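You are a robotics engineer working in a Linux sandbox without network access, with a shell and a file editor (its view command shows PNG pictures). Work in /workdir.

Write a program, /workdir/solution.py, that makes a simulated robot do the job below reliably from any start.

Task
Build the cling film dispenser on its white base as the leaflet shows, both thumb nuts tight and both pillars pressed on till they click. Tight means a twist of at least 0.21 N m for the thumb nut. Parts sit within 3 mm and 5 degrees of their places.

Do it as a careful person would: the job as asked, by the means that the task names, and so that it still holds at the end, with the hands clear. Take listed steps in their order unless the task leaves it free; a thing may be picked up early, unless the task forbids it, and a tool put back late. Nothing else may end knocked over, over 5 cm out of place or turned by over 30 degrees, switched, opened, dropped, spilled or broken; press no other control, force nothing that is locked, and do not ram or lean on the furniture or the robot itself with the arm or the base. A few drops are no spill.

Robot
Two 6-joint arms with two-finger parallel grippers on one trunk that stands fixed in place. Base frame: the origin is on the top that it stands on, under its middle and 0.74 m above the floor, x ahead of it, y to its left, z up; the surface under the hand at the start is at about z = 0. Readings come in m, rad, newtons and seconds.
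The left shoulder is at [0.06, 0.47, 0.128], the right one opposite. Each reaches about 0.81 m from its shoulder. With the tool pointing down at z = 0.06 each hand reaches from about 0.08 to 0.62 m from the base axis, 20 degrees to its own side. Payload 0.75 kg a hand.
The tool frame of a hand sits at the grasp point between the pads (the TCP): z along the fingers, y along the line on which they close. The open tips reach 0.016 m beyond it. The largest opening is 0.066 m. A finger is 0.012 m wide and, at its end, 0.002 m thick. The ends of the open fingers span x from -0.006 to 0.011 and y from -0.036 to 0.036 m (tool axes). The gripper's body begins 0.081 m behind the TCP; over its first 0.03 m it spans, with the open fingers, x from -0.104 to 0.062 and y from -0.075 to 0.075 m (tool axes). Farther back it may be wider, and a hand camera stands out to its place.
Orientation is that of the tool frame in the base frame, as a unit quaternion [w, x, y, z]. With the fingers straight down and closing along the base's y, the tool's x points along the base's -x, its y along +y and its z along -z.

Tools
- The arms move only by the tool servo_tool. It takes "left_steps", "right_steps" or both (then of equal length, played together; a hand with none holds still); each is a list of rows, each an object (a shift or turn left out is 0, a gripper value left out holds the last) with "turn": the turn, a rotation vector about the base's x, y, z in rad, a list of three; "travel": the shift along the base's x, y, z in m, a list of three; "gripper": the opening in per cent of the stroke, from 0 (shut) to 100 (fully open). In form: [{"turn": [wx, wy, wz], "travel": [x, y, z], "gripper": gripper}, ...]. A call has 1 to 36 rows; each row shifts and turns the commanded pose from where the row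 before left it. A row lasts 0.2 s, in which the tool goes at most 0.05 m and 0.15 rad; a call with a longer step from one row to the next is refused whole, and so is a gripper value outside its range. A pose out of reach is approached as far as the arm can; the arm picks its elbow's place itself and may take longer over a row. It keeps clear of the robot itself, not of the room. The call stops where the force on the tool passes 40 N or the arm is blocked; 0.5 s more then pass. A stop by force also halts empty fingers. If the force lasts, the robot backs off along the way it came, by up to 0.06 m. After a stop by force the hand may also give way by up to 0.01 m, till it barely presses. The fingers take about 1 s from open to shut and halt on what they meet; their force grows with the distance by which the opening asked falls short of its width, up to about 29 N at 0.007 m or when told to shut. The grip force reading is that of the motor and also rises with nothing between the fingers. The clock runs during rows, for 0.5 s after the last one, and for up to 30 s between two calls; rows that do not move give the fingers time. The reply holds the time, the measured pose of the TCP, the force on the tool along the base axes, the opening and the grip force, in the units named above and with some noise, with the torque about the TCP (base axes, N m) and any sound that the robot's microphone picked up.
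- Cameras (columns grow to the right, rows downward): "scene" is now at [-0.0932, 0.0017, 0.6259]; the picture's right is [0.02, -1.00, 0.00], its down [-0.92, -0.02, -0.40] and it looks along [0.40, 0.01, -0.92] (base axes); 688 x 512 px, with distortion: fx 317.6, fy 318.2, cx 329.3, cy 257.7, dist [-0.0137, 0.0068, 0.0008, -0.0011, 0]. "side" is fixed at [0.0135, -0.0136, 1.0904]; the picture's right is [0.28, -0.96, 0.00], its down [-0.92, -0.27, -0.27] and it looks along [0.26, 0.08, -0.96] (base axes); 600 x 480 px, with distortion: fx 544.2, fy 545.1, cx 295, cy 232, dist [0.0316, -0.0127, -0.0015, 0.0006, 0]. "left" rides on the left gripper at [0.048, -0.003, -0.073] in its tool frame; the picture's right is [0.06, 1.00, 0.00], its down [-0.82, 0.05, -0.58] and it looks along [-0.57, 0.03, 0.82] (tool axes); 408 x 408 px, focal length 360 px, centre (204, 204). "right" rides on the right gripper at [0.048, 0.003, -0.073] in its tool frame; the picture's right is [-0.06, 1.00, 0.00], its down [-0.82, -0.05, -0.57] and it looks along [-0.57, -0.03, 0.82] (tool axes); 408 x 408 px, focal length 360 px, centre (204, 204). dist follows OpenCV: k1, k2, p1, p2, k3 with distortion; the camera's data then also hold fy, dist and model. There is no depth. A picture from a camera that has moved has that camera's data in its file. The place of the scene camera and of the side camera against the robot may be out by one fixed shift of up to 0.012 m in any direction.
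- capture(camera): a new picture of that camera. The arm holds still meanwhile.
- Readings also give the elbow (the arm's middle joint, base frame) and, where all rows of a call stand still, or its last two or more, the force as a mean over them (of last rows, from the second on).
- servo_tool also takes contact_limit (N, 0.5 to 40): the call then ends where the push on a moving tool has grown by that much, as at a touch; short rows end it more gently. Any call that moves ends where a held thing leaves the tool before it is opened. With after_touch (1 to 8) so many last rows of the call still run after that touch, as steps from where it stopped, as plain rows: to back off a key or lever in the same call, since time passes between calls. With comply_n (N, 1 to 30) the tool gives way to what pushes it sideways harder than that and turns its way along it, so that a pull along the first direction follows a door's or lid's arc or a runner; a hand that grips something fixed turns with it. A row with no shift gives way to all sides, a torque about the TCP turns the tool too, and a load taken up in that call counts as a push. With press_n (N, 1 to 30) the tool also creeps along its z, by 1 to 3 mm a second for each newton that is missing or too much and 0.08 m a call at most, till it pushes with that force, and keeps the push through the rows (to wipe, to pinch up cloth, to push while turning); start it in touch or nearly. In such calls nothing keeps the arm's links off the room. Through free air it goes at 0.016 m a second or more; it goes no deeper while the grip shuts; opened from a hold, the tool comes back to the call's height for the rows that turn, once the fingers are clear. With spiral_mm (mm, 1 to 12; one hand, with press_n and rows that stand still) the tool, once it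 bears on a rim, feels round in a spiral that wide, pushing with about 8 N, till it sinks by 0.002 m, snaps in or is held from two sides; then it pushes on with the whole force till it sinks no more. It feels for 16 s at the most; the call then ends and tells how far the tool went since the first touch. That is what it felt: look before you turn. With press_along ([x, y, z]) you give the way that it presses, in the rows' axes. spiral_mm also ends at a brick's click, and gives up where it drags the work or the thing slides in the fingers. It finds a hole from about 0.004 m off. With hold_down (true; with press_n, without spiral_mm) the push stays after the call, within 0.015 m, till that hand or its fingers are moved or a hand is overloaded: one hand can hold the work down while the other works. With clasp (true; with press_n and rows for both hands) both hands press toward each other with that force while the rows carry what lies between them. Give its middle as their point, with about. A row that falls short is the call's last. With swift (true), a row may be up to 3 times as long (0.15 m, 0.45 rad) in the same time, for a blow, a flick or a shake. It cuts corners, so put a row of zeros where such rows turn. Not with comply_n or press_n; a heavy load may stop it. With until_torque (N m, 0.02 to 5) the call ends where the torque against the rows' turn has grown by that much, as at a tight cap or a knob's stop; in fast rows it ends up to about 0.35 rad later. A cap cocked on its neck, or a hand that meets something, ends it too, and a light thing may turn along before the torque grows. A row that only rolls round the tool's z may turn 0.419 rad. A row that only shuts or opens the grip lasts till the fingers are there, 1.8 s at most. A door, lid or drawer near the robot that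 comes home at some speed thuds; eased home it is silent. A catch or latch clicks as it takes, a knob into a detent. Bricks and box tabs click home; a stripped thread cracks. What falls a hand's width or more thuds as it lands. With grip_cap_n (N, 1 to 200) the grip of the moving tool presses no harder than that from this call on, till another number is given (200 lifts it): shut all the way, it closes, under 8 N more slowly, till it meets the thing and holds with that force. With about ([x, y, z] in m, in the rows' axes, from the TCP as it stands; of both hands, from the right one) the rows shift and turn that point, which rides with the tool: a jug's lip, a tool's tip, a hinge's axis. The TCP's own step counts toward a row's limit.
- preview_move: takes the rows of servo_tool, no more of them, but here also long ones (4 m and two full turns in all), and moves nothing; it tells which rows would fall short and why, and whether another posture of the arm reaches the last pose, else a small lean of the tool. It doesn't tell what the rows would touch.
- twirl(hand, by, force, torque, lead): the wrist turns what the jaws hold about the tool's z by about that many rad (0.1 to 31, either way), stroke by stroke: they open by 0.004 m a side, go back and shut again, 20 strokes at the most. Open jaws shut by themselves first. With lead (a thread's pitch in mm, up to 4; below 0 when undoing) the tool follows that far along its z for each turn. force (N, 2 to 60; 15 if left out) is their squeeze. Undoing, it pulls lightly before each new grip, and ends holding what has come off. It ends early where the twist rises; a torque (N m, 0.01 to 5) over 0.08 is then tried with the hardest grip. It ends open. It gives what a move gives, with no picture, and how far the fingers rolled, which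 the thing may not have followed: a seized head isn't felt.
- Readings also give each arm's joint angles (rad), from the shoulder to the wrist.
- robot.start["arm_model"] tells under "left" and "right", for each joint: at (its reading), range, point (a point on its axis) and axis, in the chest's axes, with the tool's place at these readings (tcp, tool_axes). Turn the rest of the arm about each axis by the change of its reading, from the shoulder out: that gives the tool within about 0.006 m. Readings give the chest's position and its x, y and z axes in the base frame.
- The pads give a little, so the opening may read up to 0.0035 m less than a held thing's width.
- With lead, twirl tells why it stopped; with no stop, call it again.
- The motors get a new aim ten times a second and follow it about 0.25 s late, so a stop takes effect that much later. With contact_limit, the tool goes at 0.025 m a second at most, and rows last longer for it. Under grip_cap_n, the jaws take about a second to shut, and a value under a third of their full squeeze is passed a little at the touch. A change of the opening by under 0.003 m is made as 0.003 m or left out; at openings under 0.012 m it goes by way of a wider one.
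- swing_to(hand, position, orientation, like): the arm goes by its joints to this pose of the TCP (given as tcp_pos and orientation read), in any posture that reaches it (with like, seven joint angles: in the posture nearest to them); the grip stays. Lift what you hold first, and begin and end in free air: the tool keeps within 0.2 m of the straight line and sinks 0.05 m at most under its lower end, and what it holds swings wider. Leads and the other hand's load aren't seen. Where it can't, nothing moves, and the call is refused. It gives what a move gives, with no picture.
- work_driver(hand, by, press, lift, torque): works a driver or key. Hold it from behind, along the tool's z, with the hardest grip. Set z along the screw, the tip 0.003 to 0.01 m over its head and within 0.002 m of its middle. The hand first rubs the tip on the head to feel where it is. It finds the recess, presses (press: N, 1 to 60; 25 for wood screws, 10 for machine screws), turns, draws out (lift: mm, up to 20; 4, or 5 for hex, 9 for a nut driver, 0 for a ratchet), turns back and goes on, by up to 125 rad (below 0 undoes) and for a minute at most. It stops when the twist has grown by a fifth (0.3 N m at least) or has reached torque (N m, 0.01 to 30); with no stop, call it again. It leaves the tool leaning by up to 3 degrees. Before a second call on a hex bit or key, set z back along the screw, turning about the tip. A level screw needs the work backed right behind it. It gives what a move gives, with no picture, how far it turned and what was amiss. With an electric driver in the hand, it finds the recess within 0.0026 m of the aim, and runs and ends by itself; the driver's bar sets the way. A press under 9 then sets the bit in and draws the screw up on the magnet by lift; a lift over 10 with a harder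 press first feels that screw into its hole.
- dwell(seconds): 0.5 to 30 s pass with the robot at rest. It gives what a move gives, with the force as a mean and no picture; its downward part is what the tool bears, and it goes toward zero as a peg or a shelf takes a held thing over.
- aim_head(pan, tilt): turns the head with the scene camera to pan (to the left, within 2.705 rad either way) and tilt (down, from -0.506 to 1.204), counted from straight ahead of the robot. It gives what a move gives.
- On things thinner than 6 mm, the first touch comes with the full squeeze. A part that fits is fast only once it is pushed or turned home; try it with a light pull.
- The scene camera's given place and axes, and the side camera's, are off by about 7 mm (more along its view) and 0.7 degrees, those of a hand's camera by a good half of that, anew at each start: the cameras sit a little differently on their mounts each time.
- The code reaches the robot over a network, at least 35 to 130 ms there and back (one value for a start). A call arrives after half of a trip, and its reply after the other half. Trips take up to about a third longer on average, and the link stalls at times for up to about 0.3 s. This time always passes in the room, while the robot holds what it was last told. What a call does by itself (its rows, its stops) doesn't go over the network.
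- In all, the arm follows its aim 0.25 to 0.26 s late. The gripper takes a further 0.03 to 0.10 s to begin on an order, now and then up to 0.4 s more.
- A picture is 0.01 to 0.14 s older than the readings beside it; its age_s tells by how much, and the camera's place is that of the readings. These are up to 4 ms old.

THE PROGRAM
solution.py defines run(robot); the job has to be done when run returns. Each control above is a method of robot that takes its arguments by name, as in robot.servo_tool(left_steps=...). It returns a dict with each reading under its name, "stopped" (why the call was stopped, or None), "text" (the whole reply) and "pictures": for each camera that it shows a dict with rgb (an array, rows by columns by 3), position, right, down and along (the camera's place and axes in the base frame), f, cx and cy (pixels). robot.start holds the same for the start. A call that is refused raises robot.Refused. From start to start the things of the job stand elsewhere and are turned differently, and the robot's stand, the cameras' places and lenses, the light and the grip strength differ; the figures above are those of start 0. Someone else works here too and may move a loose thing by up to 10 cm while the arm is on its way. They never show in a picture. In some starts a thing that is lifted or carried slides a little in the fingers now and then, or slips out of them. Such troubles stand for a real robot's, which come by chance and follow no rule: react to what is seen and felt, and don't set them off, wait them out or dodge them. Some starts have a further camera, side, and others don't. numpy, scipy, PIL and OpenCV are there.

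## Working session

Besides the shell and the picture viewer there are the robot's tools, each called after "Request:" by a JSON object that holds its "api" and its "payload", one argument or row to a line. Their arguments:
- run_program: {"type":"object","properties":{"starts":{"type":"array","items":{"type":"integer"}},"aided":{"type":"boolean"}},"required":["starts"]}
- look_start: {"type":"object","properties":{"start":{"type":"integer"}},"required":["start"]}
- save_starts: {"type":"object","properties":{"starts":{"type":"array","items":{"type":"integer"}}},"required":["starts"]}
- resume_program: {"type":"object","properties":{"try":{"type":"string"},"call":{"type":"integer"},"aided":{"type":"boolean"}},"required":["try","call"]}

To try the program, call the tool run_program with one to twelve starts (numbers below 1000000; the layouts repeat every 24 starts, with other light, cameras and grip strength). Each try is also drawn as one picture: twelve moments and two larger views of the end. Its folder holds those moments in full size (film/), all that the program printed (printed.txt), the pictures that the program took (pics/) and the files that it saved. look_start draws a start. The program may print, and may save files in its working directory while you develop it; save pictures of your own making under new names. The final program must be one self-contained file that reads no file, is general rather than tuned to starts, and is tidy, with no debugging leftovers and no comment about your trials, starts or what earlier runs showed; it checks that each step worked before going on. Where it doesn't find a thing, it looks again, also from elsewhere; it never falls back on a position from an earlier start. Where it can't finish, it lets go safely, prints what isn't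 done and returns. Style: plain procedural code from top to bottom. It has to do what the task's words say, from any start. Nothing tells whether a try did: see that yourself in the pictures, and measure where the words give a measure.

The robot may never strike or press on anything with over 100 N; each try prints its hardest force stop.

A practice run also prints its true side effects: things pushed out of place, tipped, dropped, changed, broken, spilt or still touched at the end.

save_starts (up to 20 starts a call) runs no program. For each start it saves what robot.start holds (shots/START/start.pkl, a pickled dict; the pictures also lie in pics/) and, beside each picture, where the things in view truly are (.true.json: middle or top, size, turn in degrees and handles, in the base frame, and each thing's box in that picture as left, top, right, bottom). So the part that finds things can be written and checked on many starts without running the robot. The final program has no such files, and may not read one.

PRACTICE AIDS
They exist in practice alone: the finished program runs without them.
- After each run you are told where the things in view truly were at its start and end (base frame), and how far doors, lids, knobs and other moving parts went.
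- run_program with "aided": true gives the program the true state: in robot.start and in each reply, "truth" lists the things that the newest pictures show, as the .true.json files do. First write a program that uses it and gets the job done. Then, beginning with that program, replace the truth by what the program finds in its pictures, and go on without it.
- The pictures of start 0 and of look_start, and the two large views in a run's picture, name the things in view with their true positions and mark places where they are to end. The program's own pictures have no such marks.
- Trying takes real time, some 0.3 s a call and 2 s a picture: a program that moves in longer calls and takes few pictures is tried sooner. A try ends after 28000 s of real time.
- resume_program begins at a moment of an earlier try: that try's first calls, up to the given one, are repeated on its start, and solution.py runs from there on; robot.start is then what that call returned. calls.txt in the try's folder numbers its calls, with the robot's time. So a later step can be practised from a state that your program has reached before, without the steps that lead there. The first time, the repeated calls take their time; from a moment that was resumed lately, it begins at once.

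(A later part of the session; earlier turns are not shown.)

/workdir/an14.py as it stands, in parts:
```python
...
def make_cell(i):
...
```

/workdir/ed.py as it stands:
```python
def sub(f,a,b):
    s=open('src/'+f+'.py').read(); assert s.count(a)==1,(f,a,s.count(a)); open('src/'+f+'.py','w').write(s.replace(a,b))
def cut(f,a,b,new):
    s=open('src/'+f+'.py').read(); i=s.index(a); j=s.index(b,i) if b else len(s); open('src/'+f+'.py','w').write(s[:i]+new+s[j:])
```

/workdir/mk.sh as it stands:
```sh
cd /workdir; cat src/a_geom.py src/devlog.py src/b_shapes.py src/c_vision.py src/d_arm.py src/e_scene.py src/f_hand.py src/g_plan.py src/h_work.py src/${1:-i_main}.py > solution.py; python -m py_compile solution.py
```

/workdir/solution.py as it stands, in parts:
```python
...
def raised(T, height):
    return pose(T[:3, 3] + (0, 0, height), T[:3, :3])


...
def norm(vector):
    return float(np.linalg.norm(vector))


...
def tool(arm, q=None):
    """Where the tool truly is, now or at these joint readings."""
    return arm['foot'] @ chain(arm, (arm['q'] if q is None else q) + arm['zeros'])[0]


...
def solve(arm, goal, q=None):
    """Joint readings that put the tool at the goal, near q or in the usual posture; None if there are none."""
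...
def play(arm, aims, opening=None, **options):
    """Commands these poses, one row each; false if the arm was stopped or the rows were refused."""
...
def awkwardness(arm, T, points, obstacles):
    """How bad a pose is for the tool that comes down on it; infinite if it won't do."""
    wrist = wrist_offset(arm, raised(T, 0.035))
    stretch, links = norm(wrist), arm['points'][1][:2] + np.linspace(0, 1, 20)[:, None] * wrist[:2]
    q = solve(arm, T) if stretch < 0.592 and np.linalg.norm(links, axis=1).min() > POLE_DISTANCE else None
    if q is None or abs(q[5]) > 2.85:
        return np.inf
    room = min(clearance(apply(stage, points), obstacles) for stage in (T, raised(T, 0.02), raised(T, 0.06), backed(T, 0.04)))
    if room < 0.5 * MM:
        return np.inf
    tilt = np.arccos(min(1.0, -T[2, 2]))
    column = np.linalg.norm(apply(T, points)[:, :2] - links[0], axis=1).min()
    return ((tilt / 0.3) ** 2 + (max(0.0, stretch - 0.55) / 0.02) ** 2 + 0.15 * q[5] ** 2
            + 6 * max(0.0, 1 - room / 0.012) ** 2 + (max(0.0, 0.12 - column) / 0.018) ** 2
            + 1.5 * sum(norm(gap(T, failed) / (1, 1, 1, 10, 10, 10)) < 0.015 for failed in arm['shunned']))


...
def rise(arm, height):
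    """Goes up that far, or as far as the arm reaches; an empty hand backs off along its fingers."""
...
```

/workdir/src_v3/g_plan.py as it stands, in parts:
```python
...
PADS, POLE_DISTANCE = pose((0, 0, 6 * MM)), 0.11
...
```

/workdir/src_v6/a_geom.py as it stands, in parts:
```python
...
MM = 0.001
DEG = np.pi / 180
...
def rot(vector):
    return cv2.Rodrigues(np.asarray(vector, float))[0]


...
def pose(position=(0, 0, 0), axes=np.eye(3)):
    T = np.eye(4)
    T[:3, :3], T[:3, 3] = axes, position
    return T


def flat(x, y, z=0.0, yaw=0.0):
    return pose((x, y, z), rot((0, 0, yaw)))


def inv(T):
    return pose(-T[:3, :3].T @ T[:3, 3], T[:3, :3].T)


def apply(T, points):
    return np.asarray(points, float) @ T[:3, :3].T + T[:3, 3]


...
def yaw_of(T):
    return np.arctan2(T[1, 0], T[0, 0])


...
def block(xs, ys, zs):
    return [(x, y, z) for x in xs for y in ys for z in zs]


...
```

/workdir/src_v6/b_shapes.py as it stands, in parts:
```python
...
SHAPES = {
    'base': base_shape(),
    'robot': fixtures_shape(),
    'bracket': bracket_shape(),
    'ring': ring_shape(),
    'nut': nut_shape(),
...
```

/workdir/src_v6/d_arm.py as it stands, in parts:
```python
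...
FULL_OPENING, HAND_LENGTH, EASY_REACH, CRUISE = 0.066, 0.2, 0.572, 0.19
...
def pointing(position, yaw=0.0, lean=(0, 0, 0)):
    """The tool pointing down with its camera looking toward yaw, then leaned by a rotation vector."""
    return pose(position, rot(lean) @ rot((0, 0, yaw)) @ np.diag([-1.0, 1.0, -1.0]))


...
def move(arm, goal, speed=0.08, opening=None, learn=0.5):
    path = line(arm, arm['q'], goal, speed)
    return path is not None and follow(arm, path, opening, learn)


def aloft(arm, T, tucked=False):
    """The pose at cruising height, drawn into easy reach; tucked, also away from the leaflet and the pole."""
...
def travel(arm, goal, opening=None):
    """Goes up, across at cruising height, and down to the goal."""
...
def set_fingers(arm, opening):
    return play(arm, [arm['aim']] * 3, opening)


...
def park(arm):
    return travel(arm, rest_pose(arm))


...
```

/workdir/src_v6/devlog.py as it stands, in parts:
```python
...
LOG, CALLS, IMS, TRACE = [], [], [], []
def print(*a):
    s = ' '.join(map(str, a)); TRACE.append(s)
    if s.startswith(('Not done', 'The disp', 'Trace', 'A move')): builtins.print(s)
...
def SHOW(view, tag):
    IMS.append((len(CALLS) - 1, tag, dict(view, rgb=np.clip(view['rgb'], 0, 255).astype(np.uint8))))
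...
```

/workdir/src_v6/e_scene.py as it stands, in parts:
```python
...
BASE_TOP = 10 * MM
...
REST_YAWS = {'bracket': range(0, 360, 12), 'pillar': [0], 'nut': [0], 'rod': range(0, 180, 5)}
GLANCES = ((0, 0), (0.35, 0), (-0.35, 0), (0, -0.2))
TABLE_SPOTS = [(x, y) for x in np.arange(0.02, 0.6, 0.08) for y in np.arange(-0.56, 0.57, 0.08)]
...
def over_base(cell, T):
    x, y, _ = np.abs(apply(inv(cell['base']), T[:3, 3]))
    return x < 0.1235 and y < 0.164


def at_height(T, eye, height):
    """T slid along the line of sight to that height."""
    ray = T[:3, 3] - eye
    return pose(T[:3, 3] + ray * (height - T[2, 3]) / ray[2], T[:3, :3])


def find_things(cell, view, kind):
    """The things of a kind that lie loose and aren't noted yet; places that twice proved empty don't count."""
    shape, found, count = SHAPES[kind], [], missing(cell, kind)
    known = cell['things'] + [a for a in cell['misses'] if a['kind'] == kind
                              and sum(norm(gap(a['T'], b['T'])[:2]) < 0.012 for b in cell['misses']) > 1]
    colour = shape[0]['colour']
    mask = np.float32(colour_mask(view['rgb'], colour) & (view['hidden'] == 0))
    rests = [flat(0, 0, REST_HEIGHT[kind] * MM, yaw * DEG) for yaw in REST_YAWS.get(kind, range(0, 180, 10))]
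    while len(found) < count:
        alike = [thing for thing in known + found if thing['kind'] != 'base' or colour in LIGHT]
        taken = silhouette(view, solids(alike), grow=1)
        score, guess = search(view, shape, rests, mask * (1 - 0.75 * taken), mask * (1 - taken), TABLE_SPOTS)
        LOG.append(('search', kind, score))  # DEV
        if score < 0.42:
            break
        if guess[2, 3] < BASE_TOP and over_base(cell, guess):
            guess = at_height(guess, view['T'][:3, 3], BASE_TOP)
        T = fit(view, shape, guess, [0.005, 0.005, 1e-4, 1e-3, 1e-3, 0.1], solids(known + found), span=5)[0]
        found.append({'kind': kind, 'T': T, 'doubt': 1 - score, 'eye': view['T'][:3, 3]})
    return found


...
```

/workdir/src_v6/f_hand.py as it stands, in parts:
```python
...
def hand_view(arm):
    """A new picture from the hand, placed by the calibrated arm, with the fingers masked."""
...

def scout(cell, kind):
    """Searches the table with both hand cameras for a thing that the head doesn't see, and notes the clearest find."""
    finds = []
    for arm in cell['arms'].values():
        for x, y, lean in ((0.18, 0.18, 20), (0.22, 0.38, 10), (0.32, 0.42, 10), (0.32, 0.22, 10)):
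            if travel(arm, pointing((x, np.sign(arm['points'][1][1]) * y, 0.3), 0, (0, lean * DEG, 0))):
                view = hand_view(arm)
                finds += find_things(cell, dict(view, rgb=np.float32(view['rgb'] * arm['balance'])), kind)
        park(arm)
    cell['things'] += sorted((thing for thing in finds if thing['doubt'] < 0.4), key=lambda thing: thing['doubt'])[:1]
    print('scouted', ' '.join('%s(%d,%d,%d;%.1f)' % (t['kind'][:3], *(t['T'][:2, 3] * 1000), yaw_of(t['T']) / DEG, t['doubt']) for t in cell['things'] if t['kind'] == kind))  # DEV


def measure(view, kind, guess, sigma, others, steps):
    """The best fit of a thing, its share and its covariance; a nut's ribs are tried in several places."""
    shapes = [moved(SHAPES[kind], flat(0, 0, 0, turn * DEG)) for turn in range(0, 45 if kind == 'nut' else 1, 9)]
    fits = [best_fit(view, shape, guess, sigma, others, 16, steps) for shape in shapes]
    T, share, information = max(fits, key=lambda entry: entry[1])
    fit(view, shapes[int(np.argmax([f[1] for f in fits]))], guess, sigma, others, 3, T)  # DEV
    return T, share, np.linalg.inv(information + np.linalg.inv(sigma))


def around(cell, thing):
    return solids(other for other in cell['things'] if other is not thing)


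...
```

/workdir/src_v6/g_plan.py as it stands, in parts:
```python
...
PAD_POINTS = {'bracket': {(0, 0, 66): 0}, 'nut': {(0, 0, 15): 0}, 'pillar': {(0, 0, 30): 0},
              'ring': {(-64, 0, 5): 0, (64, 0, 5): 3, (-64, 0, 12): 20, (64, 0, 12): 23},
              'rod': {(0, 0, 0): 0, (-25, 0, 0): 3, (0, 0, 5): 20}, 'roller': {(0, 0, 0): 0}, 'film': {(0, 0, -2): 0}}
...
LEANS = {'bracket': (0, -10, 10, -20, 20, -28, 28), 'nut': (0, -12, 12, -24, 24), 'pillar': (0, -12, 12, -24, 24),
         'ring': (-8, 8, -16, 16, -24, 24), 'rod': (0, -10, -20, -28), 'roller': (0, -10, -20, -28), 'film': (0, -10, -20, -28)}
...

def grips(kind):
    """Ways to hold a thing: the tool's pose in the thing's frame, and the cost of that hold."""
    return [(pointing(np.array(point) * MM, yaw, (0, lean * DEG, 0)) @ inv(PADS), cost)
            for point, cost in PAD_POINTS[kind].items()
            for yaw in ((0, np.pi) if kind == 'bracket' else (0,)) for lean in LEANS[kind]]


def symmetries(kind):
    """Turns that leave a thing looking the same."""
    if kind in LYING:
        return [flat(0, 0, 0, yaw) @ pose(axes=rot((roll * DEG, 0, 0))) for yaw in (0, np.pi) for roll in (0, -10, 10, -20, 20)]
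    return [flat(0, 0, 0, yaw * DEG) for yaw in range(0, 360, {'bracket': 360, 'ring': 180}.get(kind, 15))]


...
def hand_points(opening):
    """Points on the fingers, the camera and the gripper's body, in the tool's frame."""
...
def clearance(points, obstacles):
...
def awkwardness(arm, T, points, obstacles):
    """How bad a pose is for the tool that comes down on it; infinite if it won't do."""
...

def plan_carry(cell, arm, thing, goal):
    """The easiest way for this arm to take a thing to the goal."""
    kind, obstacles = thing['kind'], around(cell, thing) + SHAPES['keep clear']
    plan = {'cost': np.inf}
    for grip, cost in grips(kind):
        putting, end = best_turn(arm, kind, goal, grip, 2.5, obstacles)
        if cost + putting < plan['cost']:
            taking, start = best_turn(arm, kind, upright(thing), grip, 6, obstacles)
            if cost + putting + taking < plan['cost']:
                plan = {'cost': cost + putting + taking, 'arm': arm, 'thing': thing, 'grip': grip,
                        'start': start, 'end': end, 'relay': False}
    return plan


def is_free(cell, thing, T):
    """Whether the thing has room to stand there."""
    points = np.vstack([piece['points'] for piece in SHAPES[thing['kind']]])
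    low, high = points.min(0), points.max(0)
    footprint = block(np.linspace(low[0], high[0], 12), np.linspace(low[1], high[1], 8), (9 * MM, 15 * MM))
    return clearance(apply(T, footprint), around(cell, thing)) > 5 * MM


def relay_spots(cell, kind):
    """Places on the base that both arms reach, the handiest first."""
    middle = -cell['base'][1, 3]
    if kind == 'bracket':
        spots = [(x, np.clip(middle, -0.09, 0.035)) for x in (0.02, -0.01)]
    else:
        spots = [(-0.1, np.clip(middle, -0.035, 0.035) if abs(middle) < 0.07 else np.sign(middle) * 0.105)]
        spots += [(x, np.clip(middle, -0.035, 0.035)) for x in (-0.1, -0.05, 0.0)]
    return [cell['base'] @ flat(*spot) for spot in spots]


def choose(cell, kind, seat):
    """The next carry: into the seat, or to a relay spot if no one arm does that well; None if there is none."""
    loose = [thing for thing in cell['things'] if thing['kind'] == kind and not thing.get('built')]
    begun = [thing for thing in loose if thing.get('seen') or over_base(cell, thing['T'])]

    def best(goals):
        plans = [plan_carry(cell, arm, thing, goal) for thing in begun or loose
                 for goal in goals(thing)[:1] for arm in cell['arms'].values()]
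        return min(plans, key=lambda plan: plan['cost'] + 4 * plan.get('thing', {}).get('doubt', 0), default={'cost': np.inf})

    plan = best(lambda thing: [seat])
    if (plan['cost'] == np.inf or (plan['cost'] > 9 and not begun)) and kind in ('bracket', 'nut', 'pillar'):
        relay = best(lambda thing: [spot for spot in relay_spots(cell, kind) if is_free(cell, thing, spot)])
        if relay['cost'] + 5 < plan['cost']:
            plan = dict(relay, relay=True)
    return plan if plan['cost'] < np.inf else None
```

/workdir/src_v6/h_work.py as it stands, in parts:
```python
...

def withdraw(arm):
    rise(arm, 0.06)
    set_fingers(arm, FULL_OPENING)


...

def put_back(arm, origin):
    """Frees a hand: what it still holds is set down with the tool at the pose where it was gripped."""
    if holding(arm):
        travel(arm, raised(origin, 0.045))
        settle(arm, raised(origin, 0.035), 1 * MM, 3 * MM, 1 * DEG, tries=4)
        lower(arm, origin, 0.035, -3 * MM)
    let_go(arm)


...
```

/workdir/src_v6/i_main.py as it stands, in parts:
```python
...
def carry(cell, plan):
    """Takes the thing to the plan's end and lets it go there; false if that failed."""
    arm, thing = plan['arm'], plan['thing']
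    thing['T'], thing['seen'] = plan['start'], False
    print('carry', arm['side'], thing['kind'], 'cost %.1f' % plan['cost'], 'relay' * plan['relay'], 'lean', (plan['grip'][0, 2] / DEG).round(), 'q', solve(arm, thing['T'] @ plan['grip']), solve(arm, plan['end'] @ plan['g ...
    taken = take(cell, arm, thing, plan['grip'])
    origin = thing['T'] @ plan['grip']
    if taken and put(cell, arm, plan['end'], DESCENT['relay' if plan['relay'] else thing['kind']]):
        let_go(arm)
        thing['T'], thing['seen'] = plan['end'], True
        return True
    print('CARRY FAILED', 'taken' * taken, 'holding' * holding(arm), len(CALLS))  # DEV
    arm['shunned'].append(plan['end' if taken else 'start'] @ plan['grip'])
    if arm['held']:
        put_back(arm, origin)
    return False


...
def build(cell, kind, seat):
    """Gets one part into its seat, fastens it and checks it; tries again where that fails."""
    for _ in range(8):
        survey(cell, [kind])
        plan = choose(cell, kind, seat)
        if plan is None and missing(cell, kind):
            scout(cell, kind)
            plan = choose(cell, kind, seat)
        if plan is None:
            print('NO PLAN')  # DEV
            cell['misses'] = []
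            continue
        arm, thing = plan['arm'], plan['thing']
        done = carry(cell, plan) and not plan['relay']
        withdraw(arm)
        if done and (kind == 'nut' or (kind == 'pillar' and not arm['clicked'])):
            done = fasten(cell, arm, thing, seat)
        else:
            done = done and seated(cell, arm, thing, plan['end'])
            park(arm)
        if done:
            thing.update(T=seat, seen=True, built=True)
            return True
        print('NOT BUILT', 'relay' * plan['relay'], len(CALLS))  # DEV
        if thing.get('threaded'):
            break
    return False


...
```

```bash
cd /workdir && grep "locate bracket" runs/01[4-9]*/trace.txt runs/020*/trace.txt | awk '$4<0.93' | cut -c1-150; echo; grep "locate pillar" runs/01[4-9]*/trace.txt runs/020*/trace.txt | awk '$4<0.9' | cut -c1-150; echo;  grep "locate nut" runs/01[4-9]*/trace.txt runs/020*/trace.txt | awk '$4<0.8' | cut -c1-150; grep "locate roller" runs/01[4-9]*/trace.txt runs/020*/trace.txt | awk '$4<0.9' | cut -c1-150; cat tools.py show.py
```

```text
runs/014_start10/trace.txt:  locate bracket 0.75 [ 0.3   0.32 -0.32] [0.22 0.01 0.06] sd [0.24 0.15 0.47]
runs/014_start14/trace.txt:  locate bracket 0.10 [-1.18 -7.15 -0.  ] [ 0.04 -0.01 -5.37] sd [7.88 1.64 1.2 ]
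runs/014_start14/trace.txt:  locate bracket 0.80 [ 1.02  0.57 -1.3 ] [-0.08 -0.06 -0.06] sd [0.24 0.15 0.5 ]
runs/014_start4/trace.txt:  locate bracket 0.89 [ 1.16  0.43 -1.08] [-0.04  0.25  0.29] sd [0.27 0.16 0.6 ]
runs/014_start4/trace.txt:  locate bracket 0.90 [ 0.16  2.1  -1.55] [-0.03  0.25  0.19] sd [0.16 0.11 0.33]
runs/014_start7/trace.txt:  locate bracket 0.70 [ 0.93 -0.   -1.34] [-0.18  0.2   0.24] sd [0.32 0.18 0.69]
runs/014_start9/trace.txt:  locate bracket 0.05 [10.54 -0.66  0.24] [ 0.02 -0.04  0.32] sd [0.95 0.46 1.13]
runs/014_start9/trace.txt:  locate bracket 0.92 [-2.05  1.7  -1.84] [ 0.08 -0.03  0.18] sd [0.09 0.09 0.31]
runs/015_start18/trace.txt:  locate bracket 0.91 [0.23 0.27 0.06] [0.01 0.09 0.55] sd [0.33 0.16 0.31]
runs/017_start23/trace.txt:  locate bracket 0.07 [-0.11 -0.39  0.  ] [ 0.   -0.01  1.85] sd [1.04 0.29 0.35]
runs/017_start28/trace.txt:  locate bracket 0.07 [-8.11  0.93 -0.  ] [-0.   -0.    1.24] sd [0.83 0.3  0.35]
runs/019_start7/trace.txt:  locate bracket 0.72 [-1.2   1.05 -0.07] [-0.09  0.19 -0.12] sd [0.23 0.12 0.31]
runs/019_start7/trace.txt:  locate bracket 0.89 [-1.07  0.83 -0.11] [-0.18  0.27 -0.45] sd [0.17 0.11 0.27]
runs/020_start26/trace.txt:  locate bracket 0.86 [-2.44 -0.88 -0.27] [-0.46  0.49  0.8 ] sd [0.22 0.11 0.32]
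runs/020_start27/trace.txt:  locate bracket 0.15 [ 7.83 13.2  -0.01] [ 0.03 -0.    2.05] sd [0.43 0.23 0.34]
runs/020_start34/trace.txt:  locate bracket 0.40 [10.6  -2.21 -0.02] [-0.25 -0.03  0.86] sd [0.32 0.27 0.34]
runs/020_start34/trace.txt:  locate bracket 0.44 [10.56 -2.05  0.  ] [-0.27 -0.03  0.85] sd [0.3  0.28 0.34]
runs/020_start34/trace.txt:  locate bracket 0.66 [-0.74  0.15 -0.02] [ 0.47 -0.08  1.68] sd [0.47 0.15 0.35]
runs/020_start34/trace.txt:  locate bracket 0.54 [ 0.01 -1.35 -0.02] [-0.61  0.07  0.99] sd [0.17 0.35 0.35]
runs/020_start34/trace.txt:  locate bracket 0.61 [ 0.29 -0.89 -0.02] [-0.04 -0.03  1.22] sd [0.35 0.13 0.35]
runs/020_start34/trace.txt:  locate bracket 0.50 [11.33 -2.37 -0.01] [-0.32  0.02  0.8 ] sd [0.35 0.45 0.35]
runs/020_start7/trace.txt:  locate bracket 0.82 [-0.76  1.06 -0.03] [-0.12  0.2  -0.06] sd [0.19 0.11 0.31]

runs/014_start11/trace.txt:  locate pillar 0.66 [-0.84 -1.46  0.23] [-0.03  0.05  1.79] sd [0.4  0.46 0.9 ]
runs/014_start14/trace.txt:  locate pillar 0.66 [-0.81 -2.43 -0.05] [-0.02  0.07  1.38] sd [0.32 0.49 0.87]
runs/014_start15/trace.txt:  locate pillar 0.70 [-0.47 -2.69  0.7 ] [-0.02  0.06  2.15] sd [0.35 0.52 0.95]
runs/014_start4/trace.txt:  locate pillar 0.70 [ 0.06 -1.84  0.35] [-0.03  0.09  3.23] sd [0.32 0.52 0.9 ]
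runs/014_start7/trace.txt:  locate pillar 0.83 [ 0.58 -0.28 -0.37] [-0.    0.    0.83] sd [0.29 0.4  0.78]
runs/020_start26/trace.txt:  locate pillar 0.81 [-1.59 -2.06 -0.14] [-0.02 -0.05 -4.5 ] sd [0.36 0.36 0.34]
runs/020_start26/trace.txt:  locate pillar 0.75 [ 1.17 -0.91 -0.03] [ 0.02 -0.04 -0.27] sd [0.26 0.34 0.34]
runs/020_start30/trace.txt:  locate pillar 0.89 [ 1.97  0.21 -0.06] [ 0.04  0.01 -0.66] sd [0.22 0.27 0.31]
runs/020_start33/trace.txt:  locate pillar 0.86 [ 2.69 -0.05  0.  ] [-0.03  0.03  0.45] sd [0.22 0.3  0.33]
runs/020_start33/trace.txt:  locate pillar 0.78 [ 2.52 -0.8  -0.05] [ 0.06 -0.01  0.01] sd [0.27 0.3  0.33]
runs/020_start33/trace.txt:  locate pillar 0.74 [ 2.04 -0.07  0.06] [ 0.01  0.04 -0.52] sd [0.26 0.31 0.33]
runs/020_start7/trace.txt:  locate pillar 0.89 [-1.43  0.31 -0.05] [ 0.04 -0.01 -1.42] sd [0.28 0.43 0.31]
runs/020_start7/trace.txt:  locate pillar 0.78 [-0.32  1.09 -0.  ] [-0.   -0.05  0.24] sd [0.24 0.31 0.33]

runs/014_start10/trace.txt:  locate nut 0.32 [10.75 -0.63 -0.27] [-0.02  0.   -1.01] sd [0.29 0.51 0.98]
runs/014_start7/trace.txt:  locate nut 0.73 [ 1.14 -0.4   1.5 ] [ 0.03 -0.03  1.28] sd [0.23 0.28 0.67]
runs/014_start7/trace.txt:  locate nut 0.76 [1.27 0.19 1.42] [ 0.04 -0.03 -0.12] sd [0.22 0.27 0.65]
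runs/014_start8/trace.txt:  locate nut 0.00 [-0.  0.  0.] [-0. -0.  0.] sd [7.94 7.86 1.2 ]
runs/015_start19/trace.txt:  locate nut 0.76 [ 2.29 -0.29  0.03] [ 0.04 -0.02  3.68] sd [0.15 0.21 0.33]
runs/019_start16/trace.txt:  locate nut 0.16 [6.17 5.03 0.02] [ 0.02  0.01 -1.24] sd [0.41 0.2  0.35]
runs/019_start16/trace.txt:  locate nut 0.28 [2.71 5.84 0.  ] [ 0.04  0.02 -1.04] sd [0.35 0.15 0.35]
runs/019_start16/trace.txt:  locate nut 0.16 [12.21  2.93  0.01] [ 0.02  0.01 -1.08] sd [0.96 0.2  0.35]
runs/019_start16/trace.txt:  locate nut 0.13 [-2.16  6.2  -0.  ] [-0.01  0.   -0.38] sd [0.91 0.3  0.35]
runs/019_start16/trace.txt:  locate nut 0.18 [10.5   5.52  0.02] [ 0.01  0.01 -0.52] sd [0.42 0.2  0.35]
runs/019_start16/trace.txt:  locate nut 0.13 [-8.12  4.93 -0.01] [ 0.02 -0.01  0.34] sd [0.42 0.19 0.35]
runs/019_start7/trace.txt:  locate nut 0.28 [  8.59 -10.51   0.01] [ 0.01 -0.   -1.12] sd [0.3  0.32 0.35]
runs/019_start7/trace.txt:  locate nut 0.24 [  8.57 -10.57   0.02] [ 0.01 -0.01 -0.2 ] sd [0.33 0.34 0.35]
runs/019_start7/trace.txt:  locate nut 0.24 [  8.26 -10.87   0.02] [0.01 0.   0.3 ] sd [0.28 0.29 0.35]
runs/019_start7/trace.txt:  locate nut 0.19 [ 3.72 -7.84  0.  ] [ 0.01 -0.01 -1.05] sd [0.21 0.25 0.35]
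runs/019_start7/trace.txt:  locate nut 0.05 [ 1.89 -0.22  0.  ] [ 0.    0.   -0.13] sd [0.89 0.26 0.35]
runs/019_start7/trace.txt:  locate nut 0.23 [  8.35 -10.73   0.02] [ 0.01 -0.   -0.23] sd [0.33 0.34 0.35]
runs/020_start26/trace.txt:  locate nut 0.67 [ 0.76 -1.57 -0.05] [-0.01  0.04 -2.54] sd [0.16 0.2  0.33]
runs/020_start29/trace.txt:  locate nut 0.08 [-1.08  2.23 -0.  ] [-0.   -0.    0.19] sd [0.66 0.45 0.35]
runs/020_start30/trace.txt:  locate nut 0.00 [-0.01 -0.01 -0.  ] [ 0. -0. -0.] sd [7.87 7.81 0.35]
runs/020_start7/trace.txt:  locate nut 0.00 [0. 0. 0.] [0. 0. 0.] sd [8.   7.97 0.35]
runs/020_start7/trace.txt:  locate nut 0.68 [-0.52  0.44 -0.07] [-0.   -0.01 -3.38] sd [0.14 0.19 0.32]
runs/020_start7/trace.txt:  locate nut 0.74 [-1.12  0.66 -0.08] [-0.02 -0.    1.63] sd [0.16 0.19 0.32]
runs/019_start16/trace.txt:  locate roller 0.55 [-3.28  9.54  0.  ] [ 0.01  0.   -0.12] sd [0.23 0.64 0.33]
runs/019_start16/trace.txt:  locate roller 0.78 [-0.13 -0.03 -0.05] [-0.05 -0.02  0.1 ] sd [0.13 0.48 0.26]
runs/019_start16/trace.txt:  locate roller 0.52 [-2.01  6.83 -0.  ] [0.02 0.01 0.12] sd [0.19 0.57 0.33]
runs/019_start16/trace.txt:  locate roller 0.23 [-4.53 10.63 -0.01] [-0.    0.02 -0.07] sd [2.75 0.27 0.35]
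import sys,pickle,cv2,numpy as np; sys.path.insert(0,'/workdir/src')
from PIL import Image
def caps(run):
    L=pickle.load(open(f'/workdir/runs/{run}/log.pkl','rb')); out=[]; last=L[0][2]
    for name,kw,r,x in L[1:]:
        if name=='capture': out.append(dict(cam=kw['camera'],pic=r['pictures'][kw['camera']],tag=x['tag'],r=last,truth=r.get('truth'),cmd=x['cmd']))
        elif 'left_tcp_pos' in r: last=r
    return L,out
def sheet(ims,path,cols=4,scale=1,labels=None):
    h,w=ims[0].shape[:2]; h=int(h*scale); w=int(w*scale)
    W=np.zeros((h*((len(ims)+cols-1)//cols),w*cols,3),np.uint8)
    for j,im in enumerate(ims):
        im=cv2.resize(np.ascontiguousarray(im),(w,h),interpolation=cv2.INTER_CUBIC if scale>=1 else cv2.INTER_AREA)
        cv2.putText(im,str(j if labels is None else labels[j]),(4,16),0,.55,(255,255,0),1)
        W[h*(j//cols):h*(j//cols+1),w*(j%cols):w*(j%cols+1)]=im
    Image.fromarray(W).save(path)
def load(*names,g=None):
    g={} if g is None else g
    for n in names: exec(compile(open(f'/workdir/src/{n}.py').read(),n,'exec'),g)
    return g
def draw(V,view,scale=2,crop=None,last=None):
    im=cv2.resize(np.clip(view['rgb'],0,255).astype(np.uint8),None,fx=scale,fy=scale,interpolation=cv2.INTER_CUBIC)
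    cs,_=cv2.findContours(cv2.resize(view['hidden'],None,fx=scale,fy=scale,interpolation=0),cv2.RETR_LIST,cv2.CHAIN_APPROX_NONE)
    cv2.drawContours(im,cs,-1,(255,0,255),1)
    for L in (last or ([view['last']] if 'last' in view else [])):
        points, normals, colours, edges, clear, miss, T=L
        px=V['project'](view,V['apply'](T,points))
        for p,c,m in zip(px,clear,miss):
            col=(0,255,255) if (c>.3 and abs(m)<1.3) else (255,0,0)
            cv2.circle(im,tuple(int(round(v*8)) for v in ((p+.5)*scale-.5)),8,col,-1,cv2.LINE_AA,3)
    return im
def darkmask(rgb):
    m=(cv2.GaussianBlur(rgb,(0,0),1).max(-1)<62).astype(np.uint8)
    return m
import json,glob
def truth(i):
    T={}
    for f in glob.glob(f'/workdir/shots/{i}/pics/*.true.json'):
        for t in json.load(open(f))['things']: T[(t['name'],tuple(t.get('centre') or t.get('top')))]=t
    return list(T.values())
from tools import *
V=load('a_geom','c_vision')
ims=[];lab=[]
for spec in sys.argv[2:]:
    run,tags,rng=(spec.split('/')+['0:12'])[:3]
    C,L,I,cell=pickle.load(open(glob.glob(f'runs/{run.replace("_","_start")}/log.pkl')[0],'rb'))
    sel=[x for x in I if any(a in x[1] for a in tags.split(','))]
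    a,b=map(int,rng.split(':')); sel=sel[a:b]
    ims+=[cv2.resize(draw(V,x[2],1),(408,408)) for x in sel]; lab+=[f'{run} {x[0]} {x[1]}' for x in sel]
sheet(ims,'v/a.png',cols=min(4,len(ims)),scale=float(sys.argv[1]),labels=lab)
```

```bash
cd /workdir && cat > e1.py <<'E'
from ed import *
sub('e_scene',"GLANCES = (","""# How a thing lies that has tipped over: a bracket on its wall, a pillar or a nut on its side.
TIPPED = {kind: pose((0, y * MM, z * MM), rot((np.pi / 2, 0, 0)))
          for kind, y, z in (('bracket', 0, 2.9), ('pillar', 25, 10), ('nut', 12, 14.3))}
GLANCES = (""")
sub('e_scene',"def at_height(","""def tipped(thing):
    return thing['kind'] in TIPPED and thing['T'][2, 2] < 0.5


def at_height(""")
sub('e_scene',"def find_things(cell, view, kind):","def find_things(cell, view, kind, near=False):")
sub('e_scene',"""places that twice proved empty don't count.\"\"\"""","""places that twice proved empty don't count.

    Only a view from near by tells a thing that has tipped over from one that stands.\"\"\"""")
sub('e_scene',"""    while len(found) < count:
""","""    if near and kind in TIPPED:
        rests += [flat(0, 0, 0, yaw * DEG) @ TIPPED[kind] for yaw in range(0, 360, 12)]
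    while len(found) < count:
""")
sub('e_scene',"""        if guess[2, 3] < BASE_TOP and over_base(cell, guess):
            guess = at_height(guess, view['T'][:3, 3], BASE_TOP)
""","""        if kind in TIPPED and over_base(cell, guess):
            guess = at_height(guess, view['T'][:3, 3], guess[2, 3] + BASE_TOP)
""")
cut('f_hand',"def scout(","def measure(",'''def look_over(cell, arm, kind, spot):
    """The things of a kind, not noted yet, that a hand's camera finds from high over a spot of the table."""
    x, y = np.subtract(spot, arm['points'][1][:2])
    T = pointing((0, 0, 0), np.arctan2(y, x)) @ pose(axes=rot((0, 12 * DEG, 0)))
    camera = T @ arm['camera']
    T[:3, 3] = np.r_[spot, 0] - 0.36 * camera[:3, 2] - camera[:3, 3]
    if not travel(arm, aloft(arm, T, True), FULL_OPENING):
        return []
    view = hand_view(arm)
    finds = find_things(cell, dict(view, rgb=np.float32(view['rgb'] * arm['balance'])), kind, near=True)
    SHOW(view, 'over %s' % kind)  # DEV
    print('  look over', kind, spot, [(t['T'][:3, 3] * 1000, round(yaw_of(t['T']) / DEG), tipped(t), round(t['doubt'], 2)) for t in finds], len(CALLS))  # DEV
    return [dict(thing, seen=tipped(thing)) for thing in finds if thing['doubt'] < 0.4]


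def scout(cell, kind):
    """Searches the table with both hand cameras for a thing that the head doesn't see, and notes the clearest find."""
    finds = []
    for arm in cell['arms'].values():
        for x, y in ((0.15, 0.12), (0.22, 0.36), (0.45, 0.4), (0.4, 0.12)):
            finds += look_over(cell, arm, kind, (x, np.sign(arm['points'][1][1]) * y))
        park(arm)
    cell['things'] += sorted(finds, key=lambda thing: thing['doubt'])[:1]


def look_again(cell, arm, thing):
    """Looks whether a thing that wasn't found, or has slipped out, lies tipped over near its last place."""
    cell['things'] = [other for other in cell['things'] if other is not thing]
    cell['things'] += [find for find in look_over(cell, arm, thing['kind'], thing['T'][:2, 3]) if tipped(find)]


''')
cut('g_plan',"def grips(","def symmetries(",'''def grips(thing):
    """Ways to hold a thing: the tool's pose in the thing's frame, and the cost of that hold."""
    kind = thing['kind']
    if tipped(thing):
        point, yaws, leans = TIPPED_HOLDS[kind]
        return [(inv(TIPPED[kind]) @ flat(*np.array(point) * MM, yaw * DEG) @ pointing((0, 0, 0), 0, (0, lean * DEG, 0))
                 @ inv(PADS), 0) for yaw in yaws for lean in leans[yaw < 0]]
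    return [(pointing(np.array(point) * MM, yaw, (0, lean * DEG, 0)) @ inv(PADS), cost)
            for point, cost in PAD_POINTS[kind].items()
            for yaw in ((0, np.pi) if kind == 'bracket' else (0,)) for lean in LEANS[kind]]


''')
E
python e1.py; cat an14.py | head -50; sed -n 1,20p src/g_plan.py
```

```text
from tools import *
import time
V=load('a_geom','b_shapes','c_vision','d_arm','e_scene','f_hand','g_plan','h_work','i_main',g={'LOG':[]}); globals().update(V)
np.set_printoptions(linewidth=220,suppress=True,precision=2)
NM={'side bracket':'bracket','cup ring':'ring','thumb nut':'nut','guide rod':'rod','narrow film roll':'film'}
class R: pass
def make_cell(i):
    st=pickle.load(open(f'shots/{i}/start.pkl','rb')); p=st['pictures']['scene']
    B,E,W=find_base(p); v=make_view(p,stated_pose(p)@E,W)
    r=R(); r.start=st
    things=[{'kind':'robot','T':np.eye(4)},{'kind':'base','T':B},{'kind':'leaflet','T':find_leaflet(v,B)}]
    for t in truth(i):
        k=NM.get(t['name'],t['name'])
        if k not in COUNTS: continue
        c=t['centre']; yaw=t['yaw']*DEG
        if k=='bracket': continue
        things.append({'kind':k,'T':flat(c[0],c[1],REST_HEIGHT[k]*MM,yaw)})
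    cell={'base':B,'things':things,'misses':[],'arms':{s:make_arm(r,s) for s in('left','right')}}
    things+=find_things(cell,v,'bracket')
    return cell
if __name__=='__main__':
  for i in map(int,sys.argv[1:]):
    cell=make_cell(i); B=cell['base']; o='%d (%d,%d,%d) '%(i,*(B[:2,3]*1000),yaw_of(B)/DEG); t0=time.time()
    for name,kind,seat in job_steps():
        o+=kind[:3]+' '
        for k in range(3):
            p=choose(cell,kind,B@seat)
            if p is None: o+='NONE|'; break
            o+='%s%.0f/%d'%(p['arm']['side'][0],p['cost'],round(np.arcsin(p['grip'][0,2]*np.sign(-p['grip'][0,0]))/DEG))+('o' if (kind=='rod' and p['grip'][0,3]<-.02) or (kind=='ring' and p['grip'][0,3]>0) else '')
            p['thing']['T']=p['end']; p['thing']['seen']=True
            if p['relay']: o+='>'
            else: p['thing']['built']=True; o+='|'; break
    print(o,'%.0fs'%(time.time()-t0),flush=True)


# ---------------------------------------------------------------- choosing grips

LYING = ('rod', 'roller', 'film')
THICKNESS = {'bracket': 6, 'nut': 29, 'pillar': 20, 'ring': 26, 'rod': 13, 'roller': 24, 'film': 60}
# Where the pads may meet each thing (mm) and at what cost; the dear ones are for a thing that lies on the bare table.
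PAD_POINTS = {'bracket': {(0, 0, 66): 0}, 'nut': {(0, 0, 15): 0}, 'pillar': {(0, 0, 30): 0},
              'ring': {(-64, 0, 5): 0, (64, 0, 5): 3, (-64, 0, 12): 20, (64, 0, 12): 23},
              'rod': {(0, 0, 0): 0, (-25, 0, 0): 3, (0, 0, 5): 20}, 'roller': {(0, 0, 0): 0}, 'film': {(0, 0, -2): 0}}
# The leans of the hand (degrees) that leave each thing in the camera's view.
LEANS = {'bracket': (0, -10, 10, -20, 20, -28, 28), 'nut': (0, -12, 12, -24, 24), 'pillar': (0, -12, 12, -24, 24),
         'ring': (-8, 8, -16, 16, -24, 24), 'rod': (0, -10, -20, -28), 'roller': (0, -10, -20, -28), 'film': (0, -10, -20, -28)}
POLE_DISTANCE = 0.11


def grips(thing):
    """Ways to hold a thing: the tool's pose in the thing's frame, and the cost of that hold."""
    kind = thing['kind']
    if tipped(thing):
```

```bash
cd /workdir && cat > e2.py <<'E'
from ed import *
sub('g_plan',"POLE_DISTANCE = 0.11","""# For a thing that has tipped over: where the pads meet it as it lies, and the turns and leans of the hand.
SLANTS = [(-90, 32), (-90, 40), (90, -36), (90, -44)]
TIPPED_HOLDS = {'bracket': ((0, -2.7, 55), [(yaw, lean) for yaw in (0, 180) for lean in LEANS['bracket']]),
                'pillar': ((0, -5, 14), SLANTS), 'nut': ((0, -1, 16), SLANTS)}
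POLE_DISTANCE, PUSH_OPENING = 0.11, 40 * MM""")
cut('g_plan',"        point, yaws, leans","    return [(pointing(np.array(point) * MM, yaw, (0",'''        point, turns = TIPPED_HOLDS[kind]
        return [(inv(TIPPED[kind]) @ flat(*np.array(point) * MM, yaw * DEG) @ pointing((0, 0, 0), 0, (0, lean * DEG, 0))
                 @ inv(PADS), 0) for yaw, lean in turns]
''')
sub('g_plan',"    for grip, cost in grips(kind):\n","""    for grip, cost in grips(thing):
        if goal[2, 2] < 0.5:
            cost += sum(awkwardness(arm, T, hand_points(PUSH_OPENING), obstacles) for T in push_poses(goal, grip)) / 2
""")
sub('g_plan',"def plan_carry(",'''def push_poses(T, grip):
    """Where the tool begins and ends to push a bracket that lies on its wall at T over onto its foot."""
    floor = T @ inv(TIPPED['bracket'])
    return [pose(floor[:3, :3] @ (0, PUSH_OPENING / 2 + y * MM, z * MM)) @ T @ grip for y, z in ((-4, 8), (48, -22))]


def plan_carry(''')
cut('g_plan',"def is_free(","def relay_spots(",'''def is_free(cell, thing, T):
    """Whether the thing has room to stand there."""
    points = np.vstack([piece['points'] for piece in SHAPES[thing['kind']]])
    room = apply(T, block(*np.linspace(points.min(0), points.max(0), 12).T))
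    room[:, 2] = np.clip(room[:, 2] - room[:, 2].min(), 9 * MM, 15 * MM) + room[:, 2].min()
    return clearance(room, around(cell, thing)) > 5 * MM


''')
sub('g_plan',"def choose(",'''def plan_righting(cell, thing):
    """The carry that stands a tipped thing up, or that lays a bracket where there is room to push it over."""
    kind, base = thing['kind'], cell['base']
    if kind == 'bracket':
        floors = [base @ flat(0.02, y, 0, yaw) for y in (0, -0.05, 0.05) for yaw in (0, np.pi)]
        floors.append(thing['T'] @ inv(TIPPED[kind]))
        goals = [T @ TIPPED[kind] for T in floors if is_free(cell, thing, T) and is_free(cell, thing, T @ TIPPED[kind])]
    else:
        spots = relay_spots(cell, kind) + [flat(*thing['T'][:2, 3], BASE_TOP * over_base(cell, thing['T']))]
        goals = [T for T in spots if is_free(cell, thing, T)]
    plans = [plan_carry(cell, arm, thing, goal) for goal in goals for arm in cell['arms'].values()]
    return dict(min(plans, key=lambda plan: plan['cost'], default={'cost': np.inf}), relay=True)


def choose(''')
sub('g_plan',"""    plan = best(lambda thing: [seat])
    if (plan['cost'] == np.inf or (plan['cost'] > 9 and not begun)) and kind in ('bracket', 'nut', 'pillar'):
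""","""    fallen = [thing for thing in loose if tipped(thing)]
    plan = plan_righting(cell, fallen[0]) if fallen else best(lambda thing: [seat])
    if kind in TIPPED and not fallen and (plan['cost'] == np.inf or (plan['cost'] > 9 and not begun)):
""")
sub('h_work',"def put_back(",'''def push_upright(arm, bracket, grip):
    """With the open fingers astride the foot of a bracket that lies on its wall, pushes it over onto that foot."""
    set_fingers(arm, PUSH_OPENING)
    for goal in push_poses(bracket['T'], grip):
        move(arm, goal, 0.03)
    bracket['T'] = bracket['T'] @ inv(TIPPED['bracket']) @ pose((0, 2.9 * MM, 0))


def put_back(''')
sub('i_main',"""        thing['T'], thing['seen'] = plan['end'], True
""","""        thing['T'], thing['seen'] = plan['end'], True
        if tipped(thing):
            push_upright(arm, thing, plan['grip'])
""")
sub('i_main',"""        withdraw(arm)
        if done and (kind""","""        withdraw(arm)
        if kind in TIPPED and not thing['seen']:
            look_again(cell, arm, thing)
        if done and (kind""")
sub('i_main',"range(8):\n        survey","range(10):\n        survey")
E
python e2.py; cat > an41.py <<'E'
from an14 import *
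import an14
rng=np.random.default_rng(0)
for i in map(int,sys.argv[1:]):
    cell=make_cell(i); B=cell['base']; o='%d '%i; t0=time.time()
    for kind in ('bracket','pillar','nut'):
        for t in [t for t in cell['things'] if t['kind']==kind]:
            T0=t['T']; o+=kind[:3]+' '
            for k in range(4):
                for _ in range(30):
                    if kind=='bracket': t['T']=T0@flat(*rng.normal(0,.008,1),-.003-rng.uniform(0,.03),0,rng.normal(0,.15))@TIPPED[kind]
                    else: t['T']=T0@flat(*rng.normal(0,.025,2),0,rng.uniform(0,6.3))@TIPPED[kind]
                    if is_free(cell,t,t['T']): break
                else: o+='x '; continue
                p=plan_righting(cell,t)
                o+=('%s%.0f%s '%(p['arm']['side'][0],p['cost'],'b' if over_base(cell,p['end']) else 't')) if p['cost']<np.inf else 'NONE '
            t['T']=T0; o+='|'
    print(o,'%.0fs'%(time.time()-t0),flush=True)
E
(timeout 550 python an41.py 0 2 4 6 8 10 > v/o1.txt 2>&1 &  timeout 550 python an41.py 13 15 17 19 21 23 > v/o2.txt 2>&1; wait); cat v/o1.txt v/o2.txt
```

```text
a_geom:54: RuntimeWarning: divide by zero encountered in divide
a_geom:54: RuntimeWarning: invalid value encountered in divide
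0 bra x x x x |bra x x x x |pil NONE NONE NONE r20b |pil NONE r16b r20b NONE |nut r18b NONE NONE r17b |nut r18b r18b r17b NONE | 40s
2 bra x x x x |bra x x x x |pil r20b r20b r19t r16b |pil r18b r20b r23b r20b |nut l17b NONE r21b r18b |nut r20b l21b r18b NONE | 43s
4 bra x x r0t x |pil r16b NONE NONE r23b |pil r16t r14t NONE NONE |nut NONE l17b NONE l17b |nut r18b NONE r18b r18b | 43s
6 bra x x x x |bra x x x x |pil r22b r16b r14b NONE |pil NONE NONE NONE NONE |nut l20b r18b r19b l17b |nut NONE NONE NONE r23b | 46s
8 bra x x x x |bra r1t r0t r1t r0t |pil r18b r21t r17b r16b |pil NONE r16b r19b NONE |nut NONE NONE NONE NONE |nut l17b r18b r18b NONE | 54s
10 bra r0t r0t r0t r0t |bra r0t r0t r0t r0t |pil l14b r20b l16b r18b |pil r16t r17t r16t r20b |nut r21b NONE r18b NONE |nut r20b r21b r20b r19b | 50s
a_geom:54: RuntimeWarning: divide by zero encountered in divide
a_geom:54: RuntimeWarning: invalid value encountered in divide
13 bra x x x x |bra x x x x |pil r22b NONE r16b r19b |pil NONE r19t r16b r16b |nut NONE r18b r18b r18b |nut NONE NONE NONE r18b | 40s
15 bra r0t r0t r0t r0t |bra r0t r0t r0t r0t |pil r17b r20b r16b r16b |pil r16b NONE r19b r16b |nut r18b r20b NONE NONE |nut NONE NONE NONE NONE | 54s
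17 bra x x x x |bra x x x x |pil r16b NONE NONE NONE |pil r16b NONE r21b r20b |nut l18b r18b r18b r18b |nut r18b NONE r20b NONE | 46s
19 bra r0t x r0t x |bra r0t r0t r0t r0t |pil r15t r21b r19t r16b |pil r22b NONE r20b NONE |nut NONE NONE r18b NONE |nut NONE r18b NONE NONE | 56s
21 bra x x x x |bra x x x x |pil NONE r16b r16b r15b |pil r19t r14t r18t r14t |nut NONE NONE NONE NONE |nut NONE r18b r19b NONE | 45s
23 bra x x x x |bra x x x x |pil l20b NONE r20b r15t |pil NONE r16b r21b r16b |nut r18b l17b r18b r18b |nut NONE NONE NONE NONE | 43s
```

```bash
cd /workdir && cat > e3.py <<'E'
from ed import *
sub('g_plan',"""    q = solve(arm, T) if stretch < 0.592 and np.linalg.norm(links, axis=1).min() > POLE_DISTANCE else None
""","""    tilt = np.arccos(np.clip(-T[2, 2], -1, 1))
    q = solve(arm, T) if tilt < 1.05 and stretch < 0.592 and np.linalg.norm(links, axis=1).min() > POLE_DISTANCE else None
""")
sub('g_plan',"    tilt = np.arccos(min(1.0, -T[2, 2]))\n","")
E
python e3.py; cat > src/inject.py <<'E'


# fault injection for practice only  # DEV
import random
SCRIPT = {}
def report(arm, kind, what):
    r = arm['robot'].dwell(seconds=1.0)
    names = {'bracket': 'side bracket', 'ring': 'cup ring', 'nut': 'thumb nut', 'rod': 'guide rod', 'film': 'narrow film roll'}
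    r = arm['robot'].capture(camera='scene')
    print('INJECT', what, kind, [(t['centre'], t['yaw'], t['tilt']) for t in r.get('truth', []) if t['name'] == names.get(kind, kind)], len(CALLS))
def drop(arm, what):
    kind = arm['held']['kind']
    play(arm, [arm['aim']] * 4, min(0.066, arm['width'] + 0.006))
    play(arm, [raised(arm['aim'], 0.03)] * 2)
    set_fingers(arm, 0)
    report(arm, kind, what)
plain_take, plain_line_up = take, line_up
def take(cell, arm, thing, grip):
    ok = plain_take(cell, arm, thing, grip)
    todo = SCRIPT.get(thing['kind'], [])
    if ok and todo and not tipped(thing):
        if todo[0] == 'pick':
            todo.pop(0); rise(arm, 0.008); drop(arm, 'pick'); return False
        if todo[0] == 'none':
            todo.pop(0)
        elif todo[0] == 'tip':
            todo.pop(0)
            T = tool(arm) @ arm['grasp']
            axis = T[:3, 0] * 42 * DEG if thing['kind'] == 'bracket' else tool(arm)[:3, 1] * (30 if thing['kind'] == 'pillar' else 60) * DEG
            T = raised(pose(T[:3, 3], rot(axis) @ T[:3, :3]), -0.03 if thing['kind'] != 'nut' else 0.0)
            if move(arm, T @ inv(arm['grasp']), 0.04):
                play(arm, [arm['aim']] * 5, 0.05); rise(arm, 0.05); set_fingers(arm, 0); report(arm, thing['kind'], 'tip'); return False
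    return ok
def line_up(cell, arm, seat, height, first_grasp):
    kind = arm['held']['kind']; todo = SCRIPT.get(kind, [])
    if todo and todo[0] == 'seat' and not tipped(arm['held']) and height > 0.011:
        todo.pop(0)
        travel(arm, pose((random.gauss(0, 0.002), random.gauss(0, 0.002), random.uniform(0, 0.02))) @ raised(seat @ inv(arm['grasp']), height))
        drop(arm, 'seat'); return False
    return plain_line_up(cell, arm, seat, height, first_grasp)
E
cat > mki.sh <<'E'
cd /workdir; bash mk.sh; cat src/inject.py >> solution.py; echo "$1" >> solution.py; python -m py_compile solution.py
E
bash mki.sh "SCRIPT.update({k: ['pick', 'seat', 'pick'] for k in ('bracket', 'nut', 'pillar')}); SCRIPT.update({k: ['pick', 'seat'] for k in ('ring', 'roller', 'rod', 'film')})"; tail -3 solution.py
```

```text
        drop(arm, 'seat'); return False
    return plain_line_up(cell, arm, seat, height, first_grasp)
SCRIPT.update({k: ['pick', 'seat', 'pick'] for k in ('bracket', 'nut', 'pillar')}); SCRIPT.update({k: ['pick', 'seat'] for k in ('ring', 'roller', 'rod', 'film')})
```

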